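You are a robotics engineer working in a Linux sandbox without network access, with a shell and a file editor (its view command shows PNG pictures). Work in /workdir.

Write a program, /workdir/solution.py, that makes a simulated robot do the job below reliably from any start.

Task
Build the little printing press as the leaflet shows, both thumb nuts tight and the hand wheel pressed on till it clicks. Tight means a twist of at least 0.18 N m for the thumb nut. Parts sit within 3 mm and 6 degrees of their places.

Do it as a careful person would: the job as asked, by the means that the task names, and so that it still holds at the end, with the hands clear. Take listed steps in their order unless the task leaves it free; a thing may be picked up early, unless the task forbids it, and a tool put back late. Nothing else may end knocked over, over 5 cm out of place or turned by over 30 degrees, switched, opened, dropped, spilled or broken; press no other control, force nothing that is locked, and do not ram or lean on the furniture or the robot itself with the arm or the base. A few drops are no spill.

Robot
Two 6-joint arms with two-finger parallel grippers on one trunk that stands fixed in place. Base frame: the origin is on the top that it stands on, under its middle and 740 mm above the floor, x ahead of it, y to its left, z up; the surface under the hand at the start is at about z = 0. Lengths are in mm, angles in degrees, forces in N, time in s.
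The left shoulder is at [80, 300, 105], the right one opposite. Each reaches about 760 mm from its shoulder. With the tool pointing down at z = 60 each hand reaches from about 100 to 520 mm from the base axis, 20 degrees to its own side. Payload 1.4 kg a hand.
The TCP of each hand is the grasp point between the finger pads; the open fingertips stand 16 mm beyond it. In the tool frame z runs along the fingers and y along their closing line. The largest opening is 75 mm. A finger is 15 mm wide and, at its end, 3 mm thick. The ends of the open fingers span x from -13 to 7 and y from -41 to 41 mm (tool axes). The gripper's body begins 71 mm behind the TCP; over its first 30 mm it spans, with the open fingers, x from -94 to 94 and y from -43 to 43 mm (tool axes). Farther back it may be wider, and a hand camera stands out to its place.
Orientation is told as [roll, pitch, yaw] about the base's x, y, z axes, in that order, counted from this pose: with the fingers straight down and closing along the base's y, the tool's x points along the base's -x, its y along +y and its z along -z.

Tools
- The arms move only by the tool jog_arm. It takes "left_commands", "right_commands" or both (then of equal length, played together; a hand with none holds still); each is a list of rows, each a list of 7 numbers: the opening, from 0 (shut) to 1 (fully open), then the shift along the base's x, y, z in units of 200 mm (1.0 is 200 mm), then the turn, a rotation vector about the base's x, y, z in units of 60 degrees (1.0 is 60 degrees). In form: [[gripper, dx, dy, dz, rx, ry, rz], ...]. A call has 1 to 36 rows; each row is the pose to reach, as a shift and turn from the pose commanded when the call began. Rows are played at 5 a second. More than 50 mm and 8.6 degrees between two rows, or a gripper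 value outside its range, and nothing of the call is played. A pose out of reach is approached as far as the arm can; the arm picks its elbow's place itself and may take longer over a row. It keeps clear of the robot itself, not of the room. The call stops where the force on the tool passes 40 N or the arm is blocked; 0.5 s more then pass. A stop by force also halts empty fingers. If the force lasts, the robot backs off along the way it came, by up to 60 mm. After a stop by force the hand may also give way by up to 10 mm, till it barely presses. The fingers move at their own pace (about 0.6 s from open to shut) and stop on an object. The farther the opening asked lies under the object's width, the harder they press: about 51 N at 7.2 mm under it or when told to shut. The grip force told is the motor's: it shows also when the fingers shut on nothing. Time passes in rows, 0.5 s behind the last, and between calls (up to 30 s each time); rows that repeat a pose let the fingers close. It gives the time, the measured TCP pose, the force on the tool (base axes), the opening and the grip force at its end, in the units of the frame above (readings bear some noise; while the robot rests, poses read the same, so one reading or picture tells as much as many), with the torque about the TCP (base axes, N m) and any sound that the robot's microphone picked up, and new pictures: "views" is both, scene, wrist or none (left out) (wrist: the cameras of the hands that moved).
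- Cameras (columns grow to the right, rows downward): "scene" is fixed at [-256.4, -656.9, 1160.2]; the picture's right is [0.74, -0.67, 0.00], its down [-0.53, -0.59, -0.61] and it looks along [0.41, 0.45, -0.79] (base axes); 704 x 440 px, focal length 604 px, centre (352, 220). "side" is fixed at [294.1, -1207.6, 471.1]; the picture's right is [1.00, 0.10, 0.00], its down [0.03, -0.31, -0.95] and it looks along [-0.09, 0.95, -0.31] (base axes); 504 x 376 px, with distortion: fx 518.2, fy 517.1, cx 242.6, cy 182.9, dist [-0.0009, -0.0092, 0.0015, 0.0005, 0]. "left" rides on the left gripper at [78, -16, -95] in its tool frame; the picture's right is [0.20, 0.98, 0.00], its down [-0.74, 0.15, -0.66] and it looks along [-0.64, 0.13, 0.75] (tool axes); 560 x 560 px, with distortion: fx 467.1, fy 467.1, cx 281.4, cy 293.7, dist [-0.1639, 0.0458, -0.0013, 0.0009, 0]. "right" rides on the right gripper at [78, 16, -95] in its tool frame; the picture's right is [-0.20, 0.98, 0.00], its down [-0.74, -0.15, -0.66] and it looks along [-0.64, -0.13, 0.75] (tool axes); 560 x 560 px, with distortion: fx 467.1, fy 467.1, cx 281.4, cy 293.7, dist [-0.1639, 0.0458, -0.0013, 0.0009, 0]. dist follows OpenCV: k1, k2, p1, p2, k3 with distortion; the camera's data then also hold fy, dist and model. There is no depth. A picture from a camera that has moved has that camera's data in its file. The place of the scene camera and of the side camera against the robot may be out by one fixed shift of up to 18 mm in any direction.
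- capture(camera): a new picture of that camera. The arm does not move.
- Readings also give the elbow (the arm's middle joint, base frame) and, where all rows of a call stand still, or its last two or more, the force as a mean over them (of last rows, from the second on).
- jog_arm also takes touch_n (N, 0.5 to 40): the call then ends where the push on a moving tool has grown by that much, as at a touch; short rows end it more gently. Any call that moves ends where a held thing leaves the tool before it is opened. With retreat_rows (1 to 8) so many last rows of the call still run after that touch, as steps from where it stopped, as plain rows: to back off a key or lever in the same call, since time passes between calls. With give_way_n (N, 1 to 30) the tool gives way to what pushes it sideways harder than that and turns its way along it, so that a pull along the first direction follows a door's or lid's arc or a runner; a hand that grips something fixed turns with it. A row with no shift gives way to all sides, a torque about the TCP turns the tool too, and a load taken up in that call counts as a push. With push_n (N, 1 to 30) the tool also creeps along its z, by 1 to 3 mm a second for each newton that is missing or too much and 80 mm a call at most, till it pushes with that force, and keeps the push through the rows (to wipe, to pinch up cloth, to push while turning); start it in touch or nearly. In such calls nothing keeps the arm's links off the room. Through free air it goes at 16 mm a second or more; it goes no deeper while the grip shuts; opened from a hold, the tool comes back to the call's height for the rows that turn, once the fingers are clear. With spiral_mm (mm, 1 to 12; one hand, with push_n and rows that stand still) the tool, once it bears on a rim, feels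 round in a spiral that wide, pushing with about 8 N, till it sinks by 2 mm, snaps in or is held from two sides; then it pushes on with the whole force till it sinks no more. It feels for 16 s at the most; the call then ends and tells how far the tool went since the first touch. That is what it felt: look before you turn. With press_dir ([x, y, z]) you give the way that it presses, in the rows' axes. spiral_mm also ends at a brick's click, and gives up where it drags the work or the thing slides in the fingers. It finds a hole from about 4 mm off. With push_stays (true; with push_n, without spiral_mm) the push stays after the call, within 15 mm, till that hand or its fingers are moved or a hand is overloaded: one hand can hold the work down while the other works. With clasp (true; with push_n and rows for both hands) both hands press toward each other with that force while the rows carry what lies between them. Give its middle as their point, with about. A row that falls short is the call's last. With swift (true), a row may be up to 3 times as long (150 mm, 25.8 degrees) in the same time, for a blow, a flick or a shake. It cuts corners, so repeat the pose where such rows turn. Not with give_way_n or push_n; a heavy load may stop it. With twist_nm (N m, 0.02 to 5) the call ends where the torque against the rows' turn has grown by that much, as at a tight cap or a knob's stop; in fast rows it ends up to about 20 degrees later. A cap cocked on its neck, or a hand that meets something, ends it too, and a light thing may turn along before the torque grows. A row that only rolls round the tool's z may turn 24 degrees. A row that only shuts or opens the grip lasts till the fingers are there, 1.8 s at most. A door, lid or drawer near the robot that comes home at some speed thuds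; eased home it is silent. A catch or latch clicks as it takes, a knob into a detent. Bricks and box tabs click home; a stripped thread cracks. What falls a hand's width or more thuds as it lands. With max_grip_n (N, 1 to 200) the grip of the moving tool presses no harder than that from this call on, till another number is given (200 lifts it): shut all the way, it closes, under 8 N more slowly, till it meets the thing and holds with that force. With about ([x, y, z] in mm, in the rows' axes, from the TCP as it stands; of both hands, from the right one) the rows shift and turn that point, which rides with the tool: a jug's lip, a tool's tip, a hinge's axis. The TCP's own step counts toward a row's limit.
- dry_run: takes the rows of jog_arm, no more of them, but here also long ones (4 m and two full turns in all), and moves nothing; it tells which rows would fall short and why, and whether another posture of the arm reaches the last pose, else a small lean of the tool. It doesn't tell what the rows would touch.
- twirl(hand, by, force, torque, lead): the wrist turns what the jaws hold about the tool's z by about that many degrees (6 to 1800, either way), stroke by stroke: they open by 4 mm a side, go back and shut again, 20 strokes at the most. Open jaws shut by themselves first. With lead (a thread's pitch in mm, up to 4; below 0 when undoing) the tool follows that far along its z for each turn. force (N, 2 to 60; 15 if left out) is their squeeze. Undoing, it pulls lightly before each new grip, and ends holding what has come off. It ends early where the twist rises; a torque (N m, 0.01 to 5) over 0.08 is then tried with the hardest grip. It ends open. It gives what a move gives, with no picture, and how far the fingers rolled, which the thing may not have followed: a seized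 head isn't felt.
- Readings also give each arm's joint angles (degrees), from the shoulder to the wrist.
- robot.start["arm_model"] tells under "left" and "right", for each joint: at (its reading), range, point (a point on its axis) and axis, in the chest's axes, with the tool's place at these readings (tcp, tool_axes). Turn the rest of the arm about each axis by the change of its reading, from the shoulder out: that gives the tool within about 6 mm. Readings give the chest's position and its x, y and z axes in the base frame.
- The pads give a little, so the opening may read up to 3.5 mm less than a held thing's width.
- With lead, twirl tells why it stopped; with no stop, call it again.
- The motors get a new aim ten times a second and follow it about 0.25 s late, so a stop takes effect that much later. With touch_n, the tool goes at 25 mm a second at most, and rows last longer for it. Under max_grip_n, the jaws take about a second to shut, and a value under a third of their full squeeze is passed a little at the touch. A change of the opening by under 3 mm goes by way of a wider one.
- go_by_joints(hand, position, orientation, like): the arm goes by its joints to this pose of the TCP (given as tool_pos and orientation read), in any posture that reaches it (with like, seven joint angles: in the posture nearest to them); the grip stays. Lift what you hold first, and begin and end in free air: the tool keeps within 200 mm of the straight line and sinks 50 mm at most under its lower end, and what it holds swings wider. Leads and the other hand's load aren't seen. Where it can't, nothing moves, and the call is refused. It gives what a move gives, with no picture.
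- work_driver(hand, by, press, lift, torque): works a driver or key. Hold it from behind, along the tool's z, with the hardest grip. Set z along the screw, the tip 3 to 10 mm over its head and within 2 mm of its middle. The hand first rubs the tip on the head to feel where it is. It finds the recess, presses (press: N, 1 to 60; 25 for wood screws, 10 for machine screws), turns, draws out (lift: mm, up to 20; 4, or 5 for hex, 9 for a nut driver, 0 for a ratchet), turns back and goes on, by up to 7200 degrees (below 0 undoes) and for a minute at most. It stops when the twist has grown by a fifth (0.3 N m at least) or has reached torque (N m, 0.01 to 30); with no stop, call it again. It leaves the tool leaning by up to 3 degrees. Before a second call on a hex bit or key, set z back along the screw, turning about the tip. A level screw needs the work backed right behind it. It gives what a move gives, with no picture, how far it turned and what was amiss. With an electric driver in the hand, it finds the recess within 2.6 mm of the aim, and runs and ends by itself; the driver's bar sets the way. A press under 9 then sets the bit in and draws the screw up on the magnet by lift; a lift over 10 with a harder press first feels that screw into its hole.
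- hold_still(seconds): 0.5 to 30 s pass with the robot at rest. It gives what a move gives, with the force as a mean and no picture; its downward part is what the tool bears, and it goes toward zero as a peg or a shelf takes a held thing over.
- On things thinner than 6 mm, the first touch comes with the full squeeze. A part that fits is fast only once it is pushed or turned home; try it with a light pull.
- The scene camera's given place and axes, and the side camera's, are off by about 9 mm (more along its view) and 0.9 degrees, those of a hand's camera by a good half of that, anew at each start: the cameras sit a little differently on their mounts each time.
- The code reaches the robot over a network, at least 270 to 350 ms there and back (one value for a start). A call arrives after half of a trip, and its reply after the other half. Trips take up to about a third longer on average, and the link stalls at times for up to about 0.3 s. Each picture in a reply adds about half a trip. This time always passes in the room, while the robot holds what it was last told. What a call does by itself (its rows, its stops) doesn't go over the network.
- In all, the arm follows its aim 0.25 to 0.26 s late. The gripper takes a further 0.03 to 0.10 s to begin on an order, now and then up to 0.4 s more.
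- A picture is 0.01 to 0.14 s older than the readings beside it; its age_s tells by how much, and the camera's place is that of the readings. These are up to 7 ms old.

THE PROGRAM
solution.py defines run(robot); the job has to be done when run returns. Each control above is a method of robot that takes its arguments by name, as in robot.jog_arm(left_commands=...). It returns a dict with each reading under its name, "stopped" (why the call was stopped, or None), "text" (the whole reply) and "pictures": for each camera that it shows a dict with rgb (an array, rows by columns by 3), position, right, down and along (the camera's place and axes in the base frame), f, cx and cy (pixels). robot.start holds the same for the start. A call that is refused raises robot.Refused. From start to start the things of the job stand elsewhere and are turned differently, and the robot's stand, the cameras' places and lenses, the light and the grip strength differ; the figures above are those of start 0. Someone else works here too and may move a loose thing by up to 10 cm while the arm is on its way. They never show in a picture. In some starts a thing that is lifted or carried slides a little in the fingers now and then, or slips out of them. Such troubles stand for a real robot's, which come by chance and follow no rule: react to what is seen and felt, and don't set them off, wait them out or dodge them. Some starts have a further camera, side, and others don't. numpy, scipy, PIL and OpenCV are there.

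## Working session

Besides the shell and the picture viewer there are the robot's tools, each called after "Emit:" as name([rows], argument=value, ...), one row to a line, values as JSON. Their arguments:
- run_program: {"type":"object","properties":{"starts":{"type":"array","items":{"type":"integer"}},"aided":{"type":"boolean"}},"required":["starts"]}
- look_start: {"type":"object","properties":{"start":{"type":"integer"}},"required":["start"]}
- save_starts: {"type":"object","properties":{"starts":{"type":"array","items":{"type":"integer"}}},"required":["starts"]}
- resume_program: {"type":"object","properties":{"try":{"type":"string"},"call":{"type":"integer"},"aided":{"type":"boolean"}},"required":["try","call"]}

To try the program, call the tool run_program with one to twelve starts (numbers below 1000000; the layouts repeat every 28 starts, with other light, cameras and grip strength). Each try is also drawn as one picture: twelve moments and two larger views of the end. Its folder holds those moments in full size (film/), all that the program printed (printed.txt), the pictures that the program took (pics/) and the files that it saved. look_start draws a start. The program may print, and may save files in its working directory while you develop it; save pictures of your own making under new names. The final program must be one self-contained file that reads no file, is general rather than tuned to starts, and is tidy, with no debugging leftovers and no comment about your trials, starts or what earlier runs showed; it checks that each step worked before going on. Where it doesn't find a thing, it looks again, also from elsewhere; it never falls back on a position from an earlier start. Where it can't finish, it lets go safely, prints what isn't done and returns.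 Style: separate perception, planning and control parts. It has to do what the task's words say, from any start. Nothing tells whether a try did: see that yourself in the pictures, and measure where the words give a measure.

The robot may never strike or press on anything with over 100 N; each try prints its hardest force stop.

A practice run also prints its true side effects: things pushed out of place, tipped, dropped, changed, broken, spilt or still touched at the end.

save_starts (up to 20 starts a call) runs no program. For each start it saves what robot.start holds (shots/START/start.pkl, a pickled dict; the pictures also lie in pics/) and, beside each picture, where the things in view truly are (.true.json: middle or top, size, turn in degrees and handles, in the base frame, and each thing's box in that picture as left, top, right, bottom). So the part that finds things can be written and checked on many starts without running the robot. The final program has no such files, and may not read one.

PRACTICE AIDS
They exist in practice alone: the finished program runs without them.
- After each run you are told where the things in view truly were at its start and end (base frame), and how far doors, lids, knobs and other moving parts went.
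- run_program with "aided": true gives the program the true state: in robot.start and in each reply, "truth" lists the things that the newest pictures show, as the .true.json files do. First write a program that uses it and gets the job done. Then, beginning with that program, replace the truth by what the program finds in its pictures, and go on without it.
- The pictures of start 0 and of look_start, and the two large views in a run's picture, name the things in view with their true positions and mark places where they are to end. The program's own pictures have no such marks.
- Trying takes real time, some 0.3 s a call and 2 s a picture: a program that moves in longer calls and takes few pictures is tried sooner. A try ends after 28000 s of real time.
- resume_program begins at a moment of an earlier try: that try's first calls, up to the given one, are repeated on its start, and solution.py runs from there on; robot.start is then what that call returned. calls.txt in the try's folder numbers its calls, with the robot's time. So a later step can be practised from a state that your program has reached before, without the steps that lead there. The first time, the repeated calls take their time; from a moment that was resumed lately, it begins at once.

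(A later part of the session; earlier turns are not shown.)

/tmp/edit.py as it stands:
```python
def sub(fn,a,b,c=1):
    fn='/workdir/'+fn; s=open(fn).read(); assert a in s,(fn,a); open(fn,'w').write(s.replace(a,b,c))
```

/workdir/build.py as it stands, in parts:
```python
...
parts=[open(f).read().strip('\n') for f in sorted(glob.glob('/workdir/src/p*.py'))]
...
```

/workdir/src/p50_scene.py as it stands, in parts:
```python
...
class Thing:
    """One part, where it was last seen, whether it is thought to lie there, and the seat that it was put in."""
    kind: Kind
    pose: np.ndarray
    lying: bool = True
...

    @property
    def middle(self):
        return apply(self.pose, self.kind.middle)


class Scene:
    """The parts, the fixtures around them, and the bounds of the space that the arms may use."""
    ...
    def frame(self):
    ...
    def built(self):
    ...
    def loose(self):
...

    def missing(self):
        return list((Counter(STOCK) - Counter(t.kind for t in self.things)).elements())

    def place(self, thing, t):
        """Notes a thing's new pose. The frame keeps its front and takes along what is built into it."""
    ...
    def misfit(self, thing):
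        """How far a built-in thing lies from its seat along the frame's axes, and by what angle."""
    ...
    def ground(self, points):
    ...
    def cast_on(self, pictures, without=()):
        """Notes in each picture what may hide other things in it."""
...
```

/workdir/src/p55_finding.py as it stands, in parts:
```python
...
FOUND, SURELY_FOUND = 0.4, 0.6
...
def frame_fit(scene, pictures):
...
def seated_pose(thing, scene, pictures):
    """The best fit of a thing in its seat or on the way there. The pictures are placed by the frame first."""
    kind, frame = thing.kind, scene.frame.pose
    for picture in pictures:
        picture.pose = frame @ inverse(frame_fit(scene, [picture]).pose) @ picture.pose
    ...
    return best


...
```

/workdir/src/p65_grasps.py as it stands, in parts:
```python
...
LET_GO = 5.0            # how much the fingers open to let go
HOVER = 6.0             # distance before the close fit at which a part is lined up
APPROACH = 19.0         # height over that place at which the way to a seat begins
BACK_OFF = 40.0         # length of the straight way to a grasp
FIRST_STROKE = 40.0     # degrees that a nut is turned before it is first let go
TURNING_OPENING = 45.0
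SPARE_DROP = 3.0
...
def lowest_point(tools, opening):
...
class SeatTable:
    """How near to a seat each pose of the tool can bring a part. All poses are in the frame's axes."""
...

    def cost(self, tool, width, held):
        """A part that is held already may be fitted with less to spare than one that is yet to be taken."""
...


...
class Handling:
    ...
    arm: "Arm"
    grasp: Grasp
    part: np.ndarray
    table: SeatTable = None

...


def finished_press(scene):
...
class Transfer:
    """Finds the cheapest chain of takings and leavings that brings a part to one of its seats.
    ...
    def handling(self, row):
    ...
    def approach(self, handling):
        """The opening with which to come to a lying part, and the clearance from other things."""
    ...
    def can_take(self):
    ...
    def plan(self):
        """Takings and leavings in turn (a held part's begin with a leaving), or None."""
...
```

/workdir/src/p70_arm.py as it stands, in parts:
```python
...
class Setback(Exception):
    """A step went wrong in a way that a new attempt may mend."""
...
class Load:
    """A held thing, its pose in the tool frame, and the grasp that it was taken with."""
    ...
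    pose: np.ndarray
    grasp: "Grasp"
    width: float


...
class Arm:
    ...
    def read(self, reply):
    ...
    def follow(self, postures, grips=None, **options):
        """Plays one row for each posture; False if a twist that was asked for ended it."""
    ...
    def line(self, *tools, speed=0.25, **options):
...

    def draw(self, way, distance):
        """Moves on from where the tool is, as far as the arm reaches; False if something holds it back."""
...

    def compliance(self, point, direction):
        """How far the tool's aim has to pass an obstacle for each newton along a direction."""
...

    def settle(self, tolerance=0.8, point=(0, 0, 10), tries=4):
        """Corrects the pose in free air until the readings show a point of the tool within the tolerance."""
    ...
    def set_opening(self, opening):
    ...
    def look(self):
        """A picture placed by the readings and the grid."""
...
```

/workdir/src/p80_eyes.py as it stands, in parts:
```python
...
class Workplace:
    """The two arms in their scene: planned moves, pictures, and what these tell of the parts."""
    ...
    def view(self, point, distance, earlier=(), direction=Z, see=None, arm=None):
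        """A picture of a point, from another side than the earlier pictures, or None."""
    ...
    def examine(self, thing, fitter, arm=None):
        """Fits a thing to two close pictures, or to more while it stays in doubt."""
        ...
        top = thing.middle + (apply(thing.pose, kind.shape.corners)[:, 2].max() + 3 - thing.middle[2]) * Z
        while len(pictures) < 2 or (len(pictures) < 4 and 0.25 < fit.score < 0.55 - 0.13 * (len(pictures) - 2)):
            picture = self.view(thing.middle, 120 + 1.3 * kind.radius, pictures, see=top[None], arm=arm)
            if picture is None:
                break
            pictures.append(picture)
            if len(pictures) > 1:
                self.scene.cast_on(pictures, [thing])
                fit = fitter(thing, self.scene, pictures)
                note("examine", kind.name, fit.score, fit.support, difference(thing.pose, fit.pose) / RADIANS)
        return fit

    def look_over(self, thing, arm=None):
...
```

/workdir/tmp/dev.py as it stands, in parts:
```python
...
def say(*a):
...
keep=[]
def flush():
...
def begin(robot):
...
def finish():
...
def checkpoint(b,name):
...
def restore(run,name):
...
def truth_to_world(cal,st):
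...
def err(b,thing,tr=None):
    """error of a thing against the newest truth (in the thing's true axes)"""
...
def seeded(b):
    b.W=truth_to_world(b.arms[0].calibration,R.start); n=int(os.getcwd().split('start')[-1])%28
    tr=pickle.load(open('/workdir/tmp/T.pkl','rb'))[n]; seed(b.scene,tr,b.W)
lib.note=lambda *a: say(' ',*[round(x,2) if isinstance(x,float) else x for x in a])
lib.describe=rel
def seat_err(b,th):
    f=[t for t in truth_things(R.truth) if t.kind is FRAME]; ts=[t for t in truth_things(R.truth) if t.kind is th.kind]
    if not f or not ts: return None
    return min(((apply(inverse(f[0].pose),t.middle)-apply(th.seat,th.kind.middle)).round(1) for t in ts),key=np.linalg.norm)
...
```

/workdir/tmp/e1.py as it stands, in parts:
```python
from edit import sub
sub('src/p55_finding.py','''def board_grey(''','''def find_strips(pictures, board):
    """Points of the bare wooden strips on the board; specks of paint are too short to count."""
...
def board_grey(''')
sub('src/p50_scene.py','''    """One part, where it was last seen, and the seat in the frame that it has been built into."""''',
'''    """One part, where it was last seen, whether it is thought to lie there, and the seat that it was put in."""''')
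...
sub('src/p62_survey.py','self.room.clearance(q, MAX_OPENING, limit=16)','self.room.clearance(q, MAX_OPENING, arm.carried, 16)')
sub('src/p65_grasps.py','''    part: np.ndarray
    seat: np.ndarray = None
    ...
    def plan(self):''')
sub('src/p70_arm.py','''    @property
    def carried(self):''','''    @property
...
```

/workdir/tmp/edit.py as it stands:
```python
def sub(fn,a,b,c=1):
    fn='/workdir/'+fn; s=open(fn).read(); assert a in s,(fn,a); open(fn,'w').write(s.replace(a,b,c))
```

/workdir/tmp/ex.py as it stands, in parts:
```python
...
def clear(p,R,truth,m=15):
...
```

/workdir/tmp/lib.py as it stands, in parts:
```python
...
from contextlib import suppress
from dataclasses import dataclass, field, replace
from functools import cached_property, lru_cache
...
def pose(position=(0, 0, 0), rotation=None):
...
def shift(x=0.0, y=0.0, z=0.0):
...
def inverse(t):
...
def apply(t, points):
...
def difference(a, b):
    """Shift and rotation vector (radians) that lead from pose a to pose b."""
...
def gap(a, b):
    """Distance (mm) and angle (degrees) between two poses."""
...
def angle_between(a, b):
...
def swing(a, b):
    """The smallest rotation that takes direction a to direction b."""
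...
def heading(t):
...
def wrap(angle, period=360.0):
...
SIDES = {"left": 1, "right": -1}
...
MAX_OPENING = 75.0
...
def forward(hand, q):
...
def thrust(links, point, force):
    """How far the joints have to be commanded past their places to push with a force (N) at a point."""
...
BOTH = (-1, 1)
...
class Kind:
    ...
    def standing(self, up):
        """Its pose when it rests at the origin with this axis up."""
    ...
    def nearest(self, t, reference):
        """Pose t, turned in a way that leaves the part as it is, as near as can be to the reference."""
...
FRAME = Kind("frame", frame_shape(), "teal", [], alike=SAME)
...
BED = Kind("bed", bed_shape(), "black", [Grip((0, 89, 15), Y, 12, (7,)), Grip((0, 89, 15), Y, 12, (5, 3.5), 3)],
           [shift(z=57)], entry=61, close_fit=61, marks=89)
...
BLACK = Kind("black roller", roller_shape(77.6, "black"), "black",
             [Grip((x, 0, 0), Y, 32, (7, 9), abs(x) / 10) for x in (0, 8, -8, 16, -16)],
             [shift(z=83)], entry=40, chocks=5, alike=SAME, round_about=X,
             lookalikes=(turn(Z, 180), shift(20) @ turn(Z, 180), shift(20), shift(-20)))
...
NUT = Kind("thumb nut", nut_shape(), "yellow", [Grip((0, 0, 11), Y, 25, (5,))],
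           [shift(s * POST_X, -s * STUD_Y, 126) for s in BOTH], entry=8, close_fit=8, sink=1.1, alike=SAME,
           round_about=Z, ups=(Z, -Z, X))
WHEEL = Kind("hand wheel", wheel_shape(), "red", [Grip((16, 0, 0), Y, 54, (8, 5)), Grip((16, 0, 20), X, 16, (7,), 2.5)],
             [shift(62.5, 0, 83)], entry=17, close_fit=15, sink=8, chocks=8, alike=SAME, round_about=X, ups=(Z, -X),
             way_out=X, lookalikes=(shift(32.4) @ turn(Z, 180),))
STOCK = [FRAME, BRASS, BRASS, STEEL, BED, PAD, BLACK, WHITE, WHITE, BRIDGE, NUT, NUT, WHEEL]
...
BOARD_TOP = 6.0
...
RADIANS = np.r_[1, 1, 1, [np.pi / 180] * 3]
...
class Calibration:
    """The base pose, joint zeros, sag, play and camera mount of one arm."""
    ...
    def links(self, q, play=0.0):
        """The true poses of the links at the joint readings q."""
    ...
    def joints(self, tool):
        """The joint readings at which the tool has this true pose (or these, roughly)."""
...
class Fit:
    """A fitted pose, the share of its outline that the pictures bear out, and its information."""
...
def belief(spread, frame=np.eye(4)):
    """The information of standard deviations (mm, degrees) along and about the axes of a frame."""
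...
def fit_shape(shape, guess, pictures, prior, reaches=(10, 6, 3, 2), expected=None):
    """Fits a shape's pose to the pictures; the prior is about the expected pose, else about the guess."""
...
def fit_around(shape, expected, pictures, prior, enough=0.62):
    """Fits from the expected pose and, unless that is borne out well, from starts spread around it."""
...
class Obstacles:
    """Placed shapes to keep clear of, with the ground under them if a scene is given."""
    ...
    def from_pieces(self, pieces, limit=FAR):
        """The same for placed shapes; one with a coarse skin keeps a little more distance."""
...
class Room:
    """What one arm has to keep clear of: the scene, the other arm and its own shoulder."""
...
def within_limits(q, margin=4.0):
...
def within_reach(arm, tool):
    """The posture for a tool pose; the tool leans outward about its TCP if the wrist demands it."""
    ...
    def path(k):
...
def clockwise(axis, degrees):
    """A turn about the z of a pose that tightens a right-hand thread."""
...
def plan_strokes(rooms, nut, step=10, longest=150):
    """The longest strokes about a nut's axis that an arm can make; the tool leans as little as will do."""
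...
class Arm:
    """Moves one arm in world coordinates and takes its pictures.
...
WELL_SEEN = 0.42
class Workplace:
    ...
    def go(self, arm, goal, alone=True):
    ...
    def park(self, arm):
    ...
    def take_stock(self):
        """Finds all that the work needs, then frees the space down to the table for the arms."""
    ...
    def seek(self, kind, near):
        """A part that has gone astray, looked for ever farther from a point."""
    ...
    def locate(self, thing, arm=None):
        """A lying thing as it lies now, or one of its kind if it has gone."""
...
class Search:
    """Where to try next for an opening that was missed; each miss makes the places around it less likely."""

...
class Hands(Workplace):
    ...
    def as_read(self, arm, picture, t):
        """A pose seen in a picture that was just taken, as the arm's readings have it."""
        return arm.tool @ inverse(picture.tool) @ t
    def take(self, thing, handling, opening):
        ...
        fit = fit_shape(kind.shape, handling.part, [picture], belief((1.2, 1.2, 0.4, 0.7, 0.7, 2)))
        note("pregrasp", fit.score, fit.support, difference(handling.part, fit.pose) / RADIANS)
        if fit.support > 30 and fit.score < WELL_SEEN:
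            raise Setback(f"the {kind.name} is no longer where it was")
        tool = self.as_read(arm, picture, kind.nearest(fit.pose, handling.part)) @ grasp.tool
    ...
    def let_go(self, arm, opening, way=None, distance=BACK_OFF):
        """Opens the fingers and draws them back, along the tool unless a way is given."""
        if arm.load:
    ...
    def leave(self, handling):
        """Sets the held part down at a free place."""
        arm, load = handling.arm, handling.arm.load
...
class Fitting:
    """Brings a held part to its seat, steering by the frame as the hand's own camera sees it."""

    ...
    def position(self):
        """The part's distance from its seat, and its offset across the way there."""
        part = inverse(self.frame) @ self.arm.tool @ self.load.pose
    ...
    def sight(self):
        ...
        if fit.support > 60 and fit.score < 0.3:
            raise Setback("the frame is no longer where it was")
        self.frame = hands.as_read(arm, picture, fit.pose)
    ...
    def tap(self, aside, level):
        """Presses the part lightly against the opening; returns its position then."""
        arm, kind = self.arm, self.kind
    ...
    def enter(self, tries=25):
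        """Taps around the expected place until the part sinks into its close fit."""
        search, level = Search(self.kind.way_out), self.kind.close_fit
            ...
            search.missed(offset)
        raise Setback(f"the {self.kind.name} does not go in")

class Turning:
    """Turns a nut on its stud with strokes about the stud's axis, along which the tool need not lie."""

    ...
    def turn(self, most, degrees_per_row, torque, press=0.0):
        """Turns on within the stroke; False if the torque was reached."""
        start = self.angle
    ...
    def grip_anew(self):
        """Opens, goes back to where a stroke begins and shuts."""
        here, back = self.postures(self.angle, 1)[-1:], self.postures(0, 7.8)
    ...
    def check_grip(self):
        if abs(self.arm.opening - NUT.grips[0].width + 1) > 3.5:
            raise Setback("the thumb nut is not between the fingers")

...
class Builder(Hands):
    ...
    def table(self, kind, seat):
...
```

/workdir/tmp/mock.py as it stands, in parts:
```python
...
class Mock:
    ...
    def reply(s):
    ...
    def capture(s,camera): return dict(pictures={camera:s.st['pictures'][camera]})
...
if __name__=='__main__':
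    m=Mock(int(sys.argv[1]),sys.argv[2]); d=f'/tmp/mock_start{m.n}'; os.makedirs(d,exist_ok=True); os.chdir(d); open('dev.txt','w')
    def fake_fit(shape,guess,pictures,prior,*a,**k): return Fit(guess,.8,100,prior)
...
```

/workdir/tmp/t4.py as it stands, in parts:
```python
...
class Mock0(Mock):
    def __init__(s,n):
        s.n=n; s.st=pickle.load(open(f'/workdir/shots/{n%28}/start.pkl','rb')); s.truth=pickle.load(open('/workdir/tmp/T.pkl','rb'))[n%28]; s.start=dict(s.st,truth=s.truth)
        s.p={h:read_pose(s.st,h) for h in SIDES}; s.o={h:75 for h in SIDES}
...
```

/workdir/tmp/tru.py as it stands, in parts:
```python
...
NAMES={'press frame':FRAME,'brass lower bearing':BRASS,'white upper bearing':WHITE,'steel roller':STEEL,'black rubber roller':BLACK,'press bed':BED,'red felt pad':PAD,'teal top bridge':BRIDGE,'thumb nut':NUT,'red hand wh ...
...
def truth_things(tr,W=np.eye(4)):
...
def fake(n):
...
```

```bash
cd /workdir; cat > src/p85_hands.py <<'E'
# =============================================================================
# CONTROL: taking, leaving and fitting parts
# =============================================================================

IN_HAND = (1.5, 0.4, 1.0, 0.7, 3.0, 0.7)        # how far a held part may be from where it is thought to be
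SLID_IN_HAND = (6.0, 0.6, 5.0, 1.5, 12.0, 1.5)
TAP_FORCE = 2.2         # N
MOST_PRESS = 14.0       # N
TRIAL_PULL = 26.0       # how far the soft arm draws at a part to find out whether it is fast
NUT_TURNS = 6.0
SEATED = 0.18           # N m: the twist that shows a nut to have reached the bridge
TIGHT = 0.35            # N m: the twist that it is drawn to, well above the 0.18 asked for


def note(*words):
    pass


class Search:
    """Where to try next for an opening that was missed; each miss makes the places around it less likely."""

    def __init__(self, way_out, doubt=0.9, window=0.55):
        steps = np.arange(-3, 3.01, 0.15)
        across = swing(Z, way_out)[:, :2].T
        self.places, self.window = np.array(list(itertools.product(steps, steps))) @ across, window
        self.chance = np.exp(-0.5 * (self.places ** 2).sum(1) / doubt ** 2)

    def hits(self, aims):
        return np.exp(-(np.linalg.norm(self.places - aims[..., None, :], axis=-1) / self.window) ** 3)

    def next(self):
        return self.places[np.argmax(self.hits(self.places) @ self.chance)]

    def missed(self, aim):
        self.chance *= 1 - 0.85 * self.hits(aim)


class Hands(Workplace):
    """Single handlings of parts. Each is checked; a failed one ends in free air and raises Setback."""

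    def __init__(self, robot):
        super().__init__(robot)
        self.failed_grasps = []

    def as_read(self, arm, picture, t):
        """A pose seen in a picture that was just taken, as the arm's readings have it."""
        return arm.tool @ inverse(picture.tool) @ t

    def sight_frame(self, arm, picture):
        fit = frame_fit(self.scene, [picture])
        note("frame", fit.score, fit.support, difference(self.scene.frame.pose, fit.pose) / RADIANS)
        if fit.support > 60 and fit.score < 0.3:
            raise Setback("the frame is no longer where it was")
        return self.as_read(arm, picture, fit.pose)

    def see_load(self, arm, picture):
        """Measures how the held part sits in the fingers; one that cannot be made out counts as held askew."""
        load = arm.load
        kind, expected = load.thing.kind, picture.tool @ load.pose
        if not arm.holding:
            raise Setback(f"the {kind.name} has slipped out of the fingers")
        if load.grasp.skew:
            return
        fit = fit_around(kind.shape, expected, [picture], belief(IN_HAND, picture.tool))
        if fit.score < 0.45:
            slid = fit_around(kind.shape, expected, [picture], belief(SLID_IN_HAND, picture.tool))
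            fit = slid if slid.score > fit.score + 0.08 else fit
        note("in hand", fit.score, fit.support, difference(load.pose, inverse(picture.tool) @ fit.pose) / RADIANS, arm.opening)
        if abs(arm.opening - load.grasp.width + 1) > 4.5 or (fit.support > 30 and fit.score < 0.3):
            load.grasp = replace(load.grasp, skew=True)
        else:
            load.pose = inverse(picture.tool) @ kind.nearest(fit.pose, expected)

    def close_on(self, arm, tool, grasp):
        for back, tolerance in ((18, 1.5), (0, 1.0)):
            arm.line(tool @ shift(z=-back))
            arm.settle(tolerance)
            if gap(arm.tool, arm.aim)[0] > 4:
                raise Setback("the fingers have met something on their way")
        arm.set_opening(0)
        note("closed", arm.opening, grasp.width, difference(tool, arm.tool) / RADIANS)
        if abs(arm.opening - grasp.width + 1) > (15 if grasp.skew else 4.5):
            raise Setback("the fingers did not close on the part")

    def take(self, thing, handling, opening):
        """Grips a part and draws it clear of the ground, or out of the frame."""
        arm, kind, grasp = handling.arm, thing.kind, handling.grasp
        arm.set_opening(opening)
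        self.go(arm, within_reach(arm, handling.tool @ shift(z=-BACK_OFF)))
        picture = self.look(arm)
        fit = fit_shape(kind.shape, handling.part, [picture], belief((1.2, 1.2, 0.4, 0.7, 0.7, 2)))
        note("pregrasp", fit.score, fit.support, difference(handling.part, fit.pose) / RADIANS)
        try:
            if fit.support > 30 and fit.score < 0.35:
                raise Setback(f"the {kind.name} is no longer where it was")
            self.close_on(arm, self.as_read(arm, picture, kind.nearest(fit.pose, handling.part)) @ grasp.tool, grasp)
        except Setback:
            self.failed_grasps.append(handling.tool)
            self.let_go(arm, opening)
            raise
        arm.load, thing.lying = Load(thing, inverse(grasp.tool), grasp), False
        if thing.seat is None:
            arm.draw(Z, 45)
        elif not self.pull_out(arm, kind.entry + HOVER):
            self.let_go(arm, opening)
            raise Setback(f"the {kind.name} is stuck")
        thing.seat = None
        arm.settle(4)
        self.see_load(arm, self.look(arm))

    def pull_out(self, arm, distance):
        """Draws the held part out of the frame the way it went in; False if it is fast."""
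        out, start = self.scene.frame.pose[:3, :3] @ arm.load.thing.kind.way_out, arm.tool
        arm.draw(out, TRIAL_PULL)
        come = (arm.tool - start)[:3, 3] @ out
        note("pull", come)
        if come < TRIAL_PULL / 2:
            arm.line(start)
            return False
        arm.draw(out * max(distance - come, 0) + APPROACH * Z)
        return True

    def let_go(self, arm, opening, way=None):
        """Opens the fingers and draws them back, along the tool unless a way is given."""
        if arm.load:
            arm.load.thing.pose, arm.load.thing.lying = arm.tool @ arm.load.pose, True
        arm.load = None
        arm.line(arm.tool)
        arm.set_opening(opening)
        arm.rest, arm.bias = arm.sent, np.zeros(6)
        arm.draw(-BACK_OFF * arm.tool[:3, 2] if way is None else way)

    def leave(self, handling):
        """Sets the held part down at a free place."""
        arm, load = handling.arm, handling.arm.load
        self.go(arm, within_reach(arm, shift(z=BACK_OFF) @ handling.tool))
        self.see_load(arm, self.look(arm))
        tool = handling.part @ inverse(load.pose)
        tool = shift(z=max(0.0, self.scene.ground(tool[:3, 3]) + 0.5 - lowest_point(tool, arm.opening))) @ tool
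        arm.line(shift(z=5) @ tool)
        arm.settle(1.5)
        arm.line(shift(z=-2) @ tool, speed=0.1)
        self.let_go(arm, min(load.grasp.width + 14, MAX_OPENING))

    def note_losses(self):
        """Finds out whether the hands still hold their parts; a lost one is to be sought under the hand."""
        for arm in self.arms:
            if arm.load:
                arm.set_opening(0)
                if not arm.holding:
                    thing = arm.load.thing
                    thing.pose, thing.seat = shift(*arm.tool[:2, 3], BOARD_TOP) @ thing.kind.standing(Z), None
                    arm.load = None

    def tighten(self, nut):
        """Runs a nut down its stud and draws it tight."""
        seat = self.scene.frame.pose @ nut.seat
        strokes = plan_strokes([Room(arm, self.scene, [nut], arm.other.parking) for arm in self.arms], seat)
        if strokes is None:
            raise Setback("neither arm can turn the thumb nut")
        arm = strokes.arm
        note("strokes", arm.hand, strokes.angle, angle_between(strokes.tool[:3, 2], -Z))
        arm.set_opening(TURNING_OPENING)
        self.go(arm, within_reach(arm, shift(z=35) @ seat @ strokes.tool))
        axis = self.sight_frame(arm, self.look(arm)) @ nut.seat
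        turning = Turning(arm, axis, shift(z=1) @ axis @ strokes.tool, strokes.angle)
        try:
            arm.line(turning.tool)
            arm.settle()
            arm.set_opening(0)
            turning.tighten(self.scene.misfit(nut)[0][2])
        finally:
            self.let_go(arm, TURNING_OPENING, 30 * Z)


class Fitting:
    """Brings a held part to its seat, steering by the frame as the hand's own camera sees it."""

    def __init__(self, hands, handling):
        self.hands, self.arm, self.load, self.table = hands, handling.arm, handling.arm.load, handling.table
        self.kind, self.frame = self.load.thing.kind, hands.scene.frame.pose
        self.seat = inverse(self.frame) @ handling.part

    @property
    def pivot(self):
        return apply(self.load.pose, self.kind.middle)

    @property
    def out(self):
        return self.frame[:3, :3] @ self.kind.way_out

    @property
    def grasp_at_seat(self):
        return self.seat @ inverse(self.load.pose), self.load.grasp.width

    def tool_at(self, height, aside=0.0):
        return self.frame @ pose(height * self.kind.way_out + aside) @ self.seat @ inverse(self.load.pose)

    def position(self):
        """The part's distance from its seat, and its offset across the way there."""
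        part = inverse(self.frame) @ self.arm.tool @ self.load.pose
        offset = apply(part, self.kind.middle) - apply(self.seat, self.kind.middle)
        height = float(offset @ self.kind.way_out)
        return height, offset - height * self.kind.way_out

    def hover(self, height, aside=0.0, tolerance=1.0):
        self.arm.line(self.tool_at(height, aside))
        self.arm.settle(tolerance, self.pivot)

    def sight(self):
        picture = self.hands.look(self.arm)
        self.hands.see_load(self.arm, picture)
        if self.load.grasp.skew or np.isinf(self.table.cost(*self.grasp_at_seat, held=True)):
            raise Setback(f"the {self.kind.name} has slid too far in the fingers")
        self.frame = self.hands.sight_frame(self.arm, picture)

    def tap(self, aside, level):
        """Presses the part lightly against the opening; returns its position then."""
        arm, kind = self.arm, self.kind
        self.hover(kind.entry + 3 if kind is WHEEL else level + 3, aside, 0.8)
        softness = arm.compliance(apply(arm.tool, self.pivot), self.out)
        arm.line(self.tool_at(level - kind.sink - TAP_FORCE * softness, aside), speed=0.1)
        note("tap", aside, round(softness, 1), round(self.position()[0] - level, 1), self.position()[1])
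        return self.position()

    def enter(self, tries=20):
        """Taps around the expected place until the part sinks into its close fit."""
        search, level = Search(self.kind.way_out), self.kind.close_fit
        if self.kind is NUT:
            level = max(self.tap(3 * s * X, level)[0] for s in BOTH)
        for count in range(1, tries + 1):
            height, offset = self.tap(search.next(), level)
            if height < level - self.kind.sink:
                return offset
            search.missed(offset)
            if count % 4 == 0:
                self.hover(self.kind.close_fit + HOVER)
                self.sight()
        raise Setback(f"the {self.kind.name} does not go in")

    def lower(self, aside):
        """Goes down to the seat, or as near as the hand can; an unguided part is set right on the way."""
        height = min(self.table.release(*self.grasp_at_seat)[0], self.kind.drop + SPARE_DROP)
        if self.kind.guided:
            self.arm.line(self.tool_at(height or -3, aside), speed=0.15)
            return
        self.hover(height + HOVER)
        self.sight()
        aside = np.zeros(3)
        for _ in range(3):
            self.hover(height or 3, aside, 0.6)
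            if height == 0:
                self.arm.line(self.tool_at(-2, aside), speed=0.1)
            note("set", aside, *self.position())
            if np.linalg.norm(self.position()[1]) < 0.8:
                break
            aside -= 0.6 * self.position()[1]

    def start_thread(self, aside):
        axis = pose(apply(self.arm.tool, self.pivot))
        Turning(self.arm, axis, self.arm.tool, FIRST_STROKE).turn(FIRST_STROKE, 3, SEATED, 5)

    def press_on(self, aside):
        """Presses harder and harder until the part clicks, then tries it with a light pull."""
        arm, force = self.arm, 0.0
        arm.line(self.tool_at(0, aside), speed=0.1)
        home, push = arm.rest, thrust(arm.calibration.links(arm.rest), apply(arm.aim, self.pivot), -self.out)
        while not arm.clicked and force < MOST_PRESS:
            arm.follow([home + push * f for f in force + np.arange(0.5, 2.1, 0.5)])
            force += 2
            note("press", force, *self.position(), arm.heard)
        arm.follow([home + push * f for f in np.arange(force, -0.1, -1.0)])
        if self.hands.pull_out(arm, self.kind.entry + HOVER):
            raise Setback(f"the {self.kind.name} has not taken hold")

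    def release(self):
        height, thing = self.position()[0], self.load.thing
        note("release", *self.position())
        way = None if self.kind is WHEEL else (self.kind.entry + 20 - height) * self.out
        self.hands.let_go(self.arm, self.table.widest(*self.grasp_at_seat), way)
        thing.pose, thing.seat = self.hands.scene.frame.pose @ self.seat, self.table.seat

    def carry_out(self):
        """Fits the part and lets it go. After a setback it is drawn out again, unless it is fast or gone."""
        arm, kind = self.arm, self.kind
        self.hands.go(arm, within_reach(arm, shift(z=APPROACH) @ self.tool_at(kind.entry + HOVER)))
        self.sight()
        arm.heard.clear()
        try:
            for height in sorted({kind.entry, kind.close_fit or kind.entry}, reverse=True):
                self.hover(height + HOVER)
                self.sight()
            aside = self.enter() if kind.close_fit else np.zeros(3)
            {NUT: self.start_thread, WHEEL: self.press_on}.get(kind, self.lower)(aside)
        except Setback:
            arm.set_opening(0)
            short = kind.entry + HOVER - self.position()[0]
            if arm.holding and (short < -HOVER or self.hands.pull_out(arm, short)):
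                raise
        self.release()


class Turning:
    """Turns a nut on its stud with strokes about the stud's axis, along which the tool need not lie."""

    def __init__(self, arm, axis, tool, stroke):
        self.arm, self.axis, self.tool, self.stroke = arm, axis, tool, stroke
        self.turned = 0.0

    @property
    def angle(self):
        return wrap(-heading(self.arm.tool @ inverse(self.tool)) - self.stroke / 2) + self.stroke / 2

    def postures(self, end, degrees_per_row, press=0.0):
        start = self.angle
        pace = np.convolve(np.ones(int(abs(end - start) / degrees_per_row) + 1), [1, 1])
        angles = start + (end - start) * np.cumsum(pace) / pace.sum()
        tools = [shift(z=-press) @ clockwise(self.axis, a) @ self.tool for a in angles]
        return [within_limits(self.arm.calibration.joints(t), 0.3) for t in tools]

    def turn(self, most, degrees_per_row, torque, press=0.0):
        """Turns on within the stroke; False if the torque was reached."""
        start = self.angle
        free = self.arm.follow(self.postures(min(start + most, self.stroke), degrees_per_row, press), twist_nm=torque)
        self.turned += self.angle - start
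        note("turn", self.turned, torque, free, (apply(self.arm.tool @ inverse(self.tool), self.axis[:3, 3]) - self.axis[:3, 3]).round(1))
        return free

    def grip_anew(self):
        """Opens, goes back to where a stroke begins and shuts."""
        here, back = self.postures(self.angle, 1)[-1:], self.postures(0, 7.8)
        wide = TURNING_OPENING / MAX_OPENING
        self.arm.follow(here * 2 + back + back[-1:] * 4, [0.0] + [wide] * (len(back) + 3) + [0.0] * 2)

    def tighten(self, height):
        """Runs the nut down from a height, then turns slowly until it resists in two grips, one after the other."""
        creep, stops, left = 0.0, 0, 360 * height
        while stops < 2:
            if self.angle > self.stroke - 8:
                self.grip_anew()
            if abs(self.arm.opening - NUT.grips[0].width + 1) > 3.5:
                raise Setback("the thumb nut is not between the fingers")
            if self.turned > left + 720:
                raise Setback("the thumb nut does not get tight")
            before = self.turned
            if creep <= 0:
                near = self.turned + self.stroke > left - 360
                creep, stops = (0.0 if self.turn(360, 5.0 if near else 7.5, SEATED, 2.0) else 60.0), 0
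            elif self.turn(creep + 2, 1.2, TIGHT):
                creep -= max(self.turned - before, 1.0)
            else:
                creep, stops = 40.0, stops + 1
                if stops < 2:
                    self.grip_anew()


def describe(h):
    return None
E
cat > src/p90_builder.py <<'E'
# =============================================================================
# CONTROL: the steps of the leaflet
# =============================================================================

ATTEMPTS = 8
MOST_TILT = 4.0         # degrees by which a part may be found turned in its seat


class Builder(Hands):

    def free_seats(self, thing):
        filled = [(t.kind, t.seat) for t in self.scene.built() if t is not thing]
        return [SeatTable(thing.kind, seat, filled) for seat in thing.kind.seats
                if not any(kind is thing.kind and np.array_equal(seat, taken) for kind, taken in filled)]

    def convey(self, thing, tables):
        """Takes a part, changing hands or grasps as needed, until it is held fit for a seat; with none, puts it aside."""
        next_arm, moved = None, [thing]
        for _ in range(12):
            if thing.seat is None and not any(arm.load for arm in self.arms):
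                self.locate(thing, next_arm)
            transfer = Transfer(self.arms, self.scene, thing, tables, self.failed_grasps)
            chain = transfer.plan()
            note("plan", chain and [describe(h) for h in chain])
            if chain is None:
                neighbours = [t for t in self.scene.neighbours(thing) if t not in moved]
                if transfer.holder or not (tables and neighbours):
                    break
                moved += neighbours[:1]
                self.convey(neighbours[0], [])
            elif not transfer.holder:
                self.take(thing, chain[0], transfer.approach(chain[0])[0])
            elif chain[0].table:
                return chain[0]
            else:
                self.leave(chain[0])
                if len(chain) == 1:
                    return None
                next_arm = chain[1].arm
        raise Setback(f"the hands find no way to move the {thing.kind.name}")

    def empty_hands(self, but=None):
        self.note_losses()
        for arm in self.arms:
            if arm.load and arm.load.thing is not but:
                self.convey(arm.load.thing, [])

    def clear_around_press(self):
        """Puts aside the parts that the growing press would shut in."""
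        for thing in self.scene.neighbours(self.scene.frame):
            later = copy(self.scene)
            later.fixtures = self.scene.fixtures + finished_press(self.scene)
            if thing.kind is not BED and not Transfer(self.arms, later, thing, []).can_take():
                with suppress(Setback):
                    self.convey(thing, [])

    def sits(self, thing):
        """Looks whether a part is in its seat. One that is not to be seen there is sought elsewhere."""
        fit = self.examine(thing, seated_pose)
        if fit.score < WELL_SEEN:
            self.scene.place(thing, self.seek(thing.kind, thing.middle))
            thing.seat = None
            return False
        self.scene.place(thing, fit.pose)
        offset, angle = self.scene.misfit(thing)
        note("sits", offset, angle)
        return (np.abs(offset) < thing.kind.leeway).all() and angle < MOST_TILT

    def attempt(self, thing):
        if thing.seat is None or not self.sits(thing):
            fitting = Fitting(self, self.convey(thing, self.free_seats(thing)))
            fitting.carry_out()
            if not self.sits(thing):
                raise Setback(f"the {thing.kind.name} is not in its place")
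        if thing.kind is NUT:
            self.tighten(thing)
            if not self.sits(thing) or self.scene.misfit(thing)[0][2] > 1.5:
                raise Setback("the thumb nut is not down on the bridge")
        if thing.kind is WHEEL and not any(arm.clicked for arm in self.arms):
            raise Setback("the hand wheel has not clicked")

    def build_in(self, thing):
        """One part's step of the leaflet, tried anew after each setback."""
        for count in range(ATTEMPTS):
            try:
                self.empty_hands(but=thing)
                if count:
                    self.locate(self.scene.frame)
                return self.attempt(thing)
            except Setback as setback:
                print(f"Setback with the {thing.kind.name}: {setback}.")
        raise Setback(f"the {thing.kind.name} could not be built in")

    def build(self):
        """Goes through the leaflet's steps in their order, and ends with the hands empty and clear."""
        undone = STOCK[1:]
        try:
            self.take_stock()
            for kind in dict.fromkeys(undone):
                if kind is BED:
                    self.clear_around_press()
                for thing in [t for t in self.scene.things if t.kind is kind]:
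                    self.build_in(thing)
                    undone.remove(kind)
            print("The press is built.")
        except Setback as setback:
            print(f"Stopped, as {setback}. Not done: {', '.join(kind.name for kind in undone)}.")
        with suppress(Setback):
            self.empty_hands()
        for arm in self.arms:
            with suppress(Setback):
                self.park(arm)


def run(robot):
    Builder(robot).build()
E
cat > tmp/e3.py <<'E'
from edit import sub
s=open('/workdir/src/p70_arm.py').read()
a=s.index('    def draw(self'); b=s.index('    def compliance(self')
s=s[:a]+'''    def draw(self, way):
        """Moves straight on from where the tool is, as far as the arm reaches; the tool leans if it has to."""
        postures = [within_reach(self, pose(way * share) @ self.tool) for share in (0.25, 0.5, 0.75, 1)]
        self.line(self.tool, *[self.calibration.tool(q) for q in postures if not np.isnan(q).any()])

'''+s[b:]
open('/workdir/src/p70_arm.py','w').write(s)
sub('src/p70_arm.py','''    grasp: "Grasp"
    width: float
''','''    grasp: Grasp
''')
sub('src/p70_arm.py','''    @property
    def carried(self):''','''    @property
    def clicked(self):
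        return any("snap" in sound or "click" in sound for sound in self.heard)

    @property
    def carried(self):''')
sub('src/p85_hands.py','arm.draw(Z, 45)','arm.draw(45 * Z)')
sub('src/p85_hands.py','arm.draw(out, TRIAL_PULL)','arm.draw(TRIAL_PULL * out)')
sub('src/p00_geometry.py','from dataclasses','from copy import copy\nfrom dataclasses')
sub('src/p50_scene.py','''    def missing(self):''','''    def neighbours(self, thing):
        """The loose things near a thing, the nearest first."""
        others = [t for t in self.loose() if t.lying and t is not thing]
        gaps = [Obstacles([(thing.kind.shape, thing.pose)]).from_pieces([(t.kind.shape, t.pose)], 120) for t in others]
        return [others[k] for k in np.argsort(gaps) if gaps[k] < 100]

    def missing(self):''')
sub('src/p65_grasps.py','''    def cost(self, tool, width, held):''','''    def widest(self, tool, width):
        """The opening with which to let go and draw back."""
        height = self.release(tool, width)[0]
        roomy = (w for w in (width + 9, width + 4) if self.release(tool, w)[0] <= height and self.release(tool, w)[1] > 2.5)
        return min(next(roomy, width) + LET_GO, MAX_OPENING)

    def cost(self, tool, width, held):''')
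E
cd tmp; python3 e3.py; cd ..; python3 build.py; python3 -m pyflakes tmp/lib.py 2>&1 | head; python3 -c "
import sys; sys.path.insert(0,'/workdir/tmp'); import lib"
```

```text
python3.13: No module named pyflakes
```

```bash
cd /workdir; cat > tmp/e4.py <<'E'
from edit import sub
sub('src/p85_hands.py','''        try:
            if fit.support > 30 and fit.score < 0.35:
                raise Setback(f"the {kind.name} is no longer where it was")
            self.close_on(arm, self.as_read(arm, picture, kind.nearest(fit.pose, handling.part)) @ grasp.tool, grasp)
        except Setback:
            self.failed_grasps.append(handling.tool)
            self.let_go(arm, opening)
            raise
''','''        self.tried_grasps.append(handling.tool)
        if fit.support > 30 and fit.score < 0.35:
            raise Setback(f"the {kind.name} is no longer where it was")
        try:
            self.close_on(arm, self.as_read(arm, picture, kind.nearest(fit.pose, handling.part)) @ grasp.tool, grasp)
        except Setback:
            self.let_go(arm, opening)
            raise
''')
sub('src/p85_hands.py','self.failed_grasps = []','self.tried_grasps = []')
sub('src/p90_builder.py','self.failed_grasps','self.tried_grasps')
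sub('src/p85_hands.py','''        come = (arm.tool - start)[:3, 3] @ out
        note("pull", come)
        if come < TRIAL_PULL / 2:
            arm.line(start)
            return False
        arm.draw(out * max(distance - come, 0) + APPROACH * Z)
''','''        note("pull", (arm.aim - arm.tool)[:3, 3] @ out)
        if (arm.aim - arm.tool)[:3, 3] @ out > TRIAL_PULL / 2:
            arm.line(start)
            return False
        arm.draw(max(distance - TRIAL_PULL, 0) * out + APPROACH * Z)
''')
sub('src/p85_hands.py','''        """Presses harder and harder until the part clicks, then tries it with a light pull."""''','''        """Presses harder and harder until the part clicks."""''')
sub('src/p85_hands.py','''        if self.hands.pull_out(arm, self.kind.entry + HOVER):
            raise Setback(f"the {self.kind.name} has not taken hold")
''','''        if not arm.clicked:
            raise Setback(f"the {self.kind.name} does not click")

    def back_out(self):
        """Takes the part back into free air; False if it is fast."""
        short = self.kind.entry + HOVER - self.position()[0]
        if short > HOVER + 1:
            return self.hands.pull_out(self.arm, short)
        self.arm.draw(max(short, 0) * self.out + APPROACH * Z)
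        return True
''')
sub('src/p85_hands.py','''            short = kind.entry + HOVER - self.position()[0]
            if arm.holding and (short < -HOVER or self.hands.pull_out(arm, short)):
                raise''','''            if arm.holding and not arm.clicked and self.back_out():
                raise''')
sub('src/p80_eyes.py','''        while len(pictures) < 2 or (len(pictures) < 4 and 0.25 < fit.score < 0.55 - 0.13 * (len(pictures) - 2)):
            picture = self.view(thing.middle, 120 + 1.3 * kind.radius, pictures, see=top[None], arm=arm)
            if picture is None:
                break
            pictures.append(picture)
            if len(pictures) > 1:
                self.scene.cast_on(pictures, [thing])
                fit = fitter(thing, self.scene, pictures)
                note("examine", kind.name, fit.score, fit.support, difference(thing.pose, fit.pose) / RADIANS)
        return fit
''','''        for enough in (None, 0.55, WELL_SEEN, 0.0):
            pictures += filter(None, [self.view(thing.middle, 120 + 1.3 * kind.radius, pictures, see=top[None], arm=arm)])
            if pictures and enough is not None:
                self.scene.cast_on(pictures, [thing])
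                fit = fitter(thing, self.scene, pictures)
                note("examine", kind.name, len(pictures), fit.score, fit.support, difference(thing.pose, fit.pose) / RADIANS)
                if not 0.25 < fit.score < enough:
                    break
        return fit
''')
sub('src/p55_finding.py','''    kind, frame = thing.kind, scene.frame.pose
    for picture in pictures:''','''    fit = frame_fit(scene, pictures)
    if fit.score > FOUND:
        scene.place(scene.frame, fit.pose)
    kind, frame = thing.kind, scene.frame.pose
    for picture in pictures:''')
sub('tmp/dev.py','''lib.describe=rel''','''lib.describe=rel
lib.print=lambda *a: say('PRINT',*a)
def _sb(s,*a): say('  !!',*a)
Setback.__init__=_sb''')
E
cd tmp; python3 e4.py; cd ..; python3 build.py
cat > tmp/full.py <<'E'
"""Instrumented full run."""
from dev import *
import dev,resource
def frame_table(tr):
    T=truth_things(tr); f=[t for t in T if t.kind is FRAME]
    if not f: return 'no frame in truth'
    out=[]
    for t,raw in zip(T,[t for t in tr if t['name'] in NAMES]):
        if t.kind is FRAME: continue
        l=inverse(f[0].pose)@t.pose
        if t.kind is BLACK: l=l@shift(10)@shift(-10)
        mid=apply(inverse(f[0].pose),raw['centre'])
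        s=min(t.kind.seats,key=lambda s:np.linalg.norm(mid-apply(s,t.kind.middle))); d=mid-apply(s,t.kind.middle)
        yaw=0 if t.kind is NUT else wrap(heading(l),180)
        out.append('%s%s/%.0f/%s'%(t.kind.name[:5],d.round(1).tolist(),yaw,raw.get('tilt')) if np.linalg.norm(d)<40 else t.kind.name[:5]+':loose')
    return ' '.join(out).replace(', ',',')
def instrument():
    ts=Builder.take_stock
    def take_stock(b):
        if b.scene.things: return
        ts(b); R=dev.R; b.done=[]
        if R.truth:
            b.W=truth_to_world(b.arms[0].calibration,R.start); tr=pickle.load(open('/workdir/tmp/T.pkl','rb'))[int(os.getcwd().split('start')[-1])%28]
            say('STOCK',' '.join('%s%s'%(t.kind.name[:5],err(b,t,tr) if t.lying else 'MISSING') for t in b.scene.things))
        checkpoint(b,'stock')
    Builder.take_stock=take_stock
    bi=Builder.build_in
    def build_in(b,th):
        if th in b.done: return
        name=th.kind.name.split()[0]+str(sum(t.kind is th.kind for t in b.done)); say('BEGIN',name)
        bi(b,th); b.done.append(th)
        say('DONE',name,dev.R.truth and seat_err(b,th),'rss',resource.getrusage(0).ru_maxrss//1024); checkpoint(b,name)
    Builder.build_in=build_in
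    lk=Workplace.look
    def look(b,arm):
        if len(keep)>8: flush()
        p=lk(b,arm); p_last[0]=p.num; return p
    Workplace.look=look
    lib.note=lambda *a: say(' p%d'%p_last[0],*[round(x,2) if isinstance(x,float) else x.round(1) if isinstance(x,np.ndarray) else x for x in a])
p_last=[0]
def full(robot,resume=None):
    R=begin(robot); instrument()
    try:
        b=restore(*resume) if resume else Builder(R)
        b.build()
    except Exception: say('CRASH',traceback.format_exc())
    try:
        R.capture(camera='scene'); say('END',R.truth and frame_table(R.truth))
    except Exception: say('CRASH',traceback.format_exc())
    finish()
E
cat > solution.py <<'E'
import sys; sys.path.insert(0,'/workdir/tmp')
from full import *
def run(robot):
    full(robot)
E
cat > tmp/mock1.py <<'E'
"""Offline smoke test of the whole build with faked fits. usage: mock1.py layout"""
from mock import *
import full
class Mock0(Mock):
    def __init__(s,n):
        s.n=n; s.st=pickle.load(open(f'/workdir/shots/{n%28}/start.pkl','rb')); s.truth=pickle.load(open('/workdir/tmp/T.pkl','rb'))[n%28]; s.start=dict(s.st,truth=s.truth)
        s.p={h:forward(h,np.radians([20*SIDES[h],-35,105,70,0,0])) for h in SIDES}; s.o={h:75 for h in SIDES}
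m=Mock0(int(sys.argv[1])); d=f'/tmp/mock_start{m.n}'; os.makedirs(d,exist_ok=True); os.chdir(d); open('dev.txt','w')
Calibration.sight=lambda *a:None
lib.fit_shape=lambda shape,guess,pictures,prior,*a,**k: Fit(guess,.8,100,prior)
lib.settle_pose=lambda th,*a: Fit(th.pose,.8,100); lib.paint_match=lambda *a:1.0
def ts(b):
    arms,b.scene=fake(m.n%28)
    for a,f in zip(b.arms,arms): a.calibration=f.calibration; a.q=a.rest=a.sent=a.parking
Workplace.take_stock=ts
so=Arm.set_opening
def set_opening(s,o):
    so(s,o)
    if o==0: s.opening=m.o[s.hand]=sys._getframe(1).f_locals['grasp'].width if 'grasp' in sys._getframe(1).f_locals else s.load.grasp.width if s.load else 25
Arm.set_opening=set_opening
jog=m.jog_arm; cnt=[0]
def jog2(**k):
    o=dict(m.o); jog(**k)
    for h in SIDES:
        if m.o[h]==0: m.o[h]=o[h]
    r=m.reply()
    if 'twist_nm' in k:
        cnt[0]+=1
        if cnt[0]%8>4: r['stopped']='torque'
    if sys._getframe(4).f_code.co_name=='press_on': r['heard']='snap'
    return r
m.jog_arm=jog2
Fitting.enter=lambda s:(s.tap(np.zeros(3),s.kind.close_fit),np.zeros(3))[1]
dev.flush=lambda:keep.clear(); full.flush=dev.flush
full.full(m); os.system("grep -E 'DONE|!!|CRASH|PRINT|Error|File' dev.txt | cut -c1-200")
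E
export OMP_NUM_THREADS=1; cd tmp; (time python3 mock1.py 18) 2>&1 | tail -40 & (python3 mock1.py 12 2>&1 | tail -30) ; wait
```

```text
[27 10/8s] DONE brass0 [ 27.9 117.4 -23.6] rss 108
[58 20/19s]   !! the right arm has no clear way
[67 27/26s] DONE brass1 [-64.1 117.4 -23.6] rss 108
[101 31/30s] DONE steel0 [-200.4  -77.   -25. ] rss 137
[173 47/46s] DONE bed0 [-362.5  -50.7  -50. ] rss 143
[209 52/50s] DONE felt0 [-254.6   71.2  -55. ] rss 143
[258 54/52s] DONE black0 [198.9 -79.8 -67. ] rss 143
[294 56/55s] DONE white0 [-15.8 109.1 -77.5] rss 143
[328 58/57s] DONE white1 [ 76.2 109.1 -77.5] rss 143
[365 61/60s] DONE bridge0 [ 334.8   97.7 -110. ] rss 143
[425 66/65s] DONE thumb0 [ -52.  -137.5 -126. ] rss 143
[497 77/77s] DONE thumb1 [  70.6  121.1 -126. ] rss 143
[534 80/79s] DONE hand0 [306.2 -26.7 -56. ] rss 143
[534 80/79s] PRINT The press is built.

real	1m21.252s
user	1m20.086s
sys	0m0.238s
[33 11/10s] DONE brass0 [ -10.5 -123.1  -23.6] rss 108
[63 25/24s] DONE brass1 [-102.5 -123.1  -23.6] rss 108
[98 31/30s] DONE steel0 [-107.9 -129.9  -25. ] rss 138
[130 36/35s] DONE bed0 [-141.8 -281.5  -53. ] rss 144
[159 41/40s] DONE felt0 [-266.4 -129.7  -55. ] rss 144
[207 46/46s] DONE black0 [ 23.2 255.  -67. ] rss 144
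[235 48/48s] DONE white0 [ 49.  122.3 -77.5] rss 144
[287 60/60s] DONE white1 [-43.  122.3 -77.5] rss 144
[328 64/64s] DONE bridge0 [ -90.  434. -110.] rss 144
[396 69/70s] DONE thumb0 [-252.9  136.7 -126. ] rss 144
[439 73/74s]   !! the thumb nut does not get tight
[442 74/74s] PRINT Setback with the thumb nut: the thumb nut does not get tight.
[470 76/76s]   !! the thumb nut does not get tight
[473 76/76s] PRINT Setback with the thumb nut: the thumb nut does not get tight.
[501 78/78s]   !! the thumb nut does not get tight
[504 78/78s] PRINT Setback with the thumb nut: the thumb nut does not get tight.
[532 80/80s]   !! the thumb nut does not get tight
[535 80/81s] PRINT Setback with the thumb nut: the thumb nut does not get tight.
[563 82/83s]   !! the thumb nut does not get tight
[566 82/83s] PRINT Setback with the thumb nut: the thumb nut does not get tight.
[594 84/84s]   !! the thumb nut does not get tight
[597 84/84s] PRINT Setback with the thumb nut: the thumb nut does not get tight.
[625 86/86s]   !! the thumb nut does not get tight
[628 86/86s] PRINT Setback with the thumb nut: the thumb nut does not get tight.
[656 88/88s]   !! the thumb nut does not get tight
[659 88/88s] PRINT Setback with the thumb nut: the thumb nut does not get tight.
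[659 88/88s]   !! the thumb nut could not be built in
[659 88/88s] PRINT Stopped, as the thumb nut could not be built in. Not done: thumb nut, hand wheel.
```

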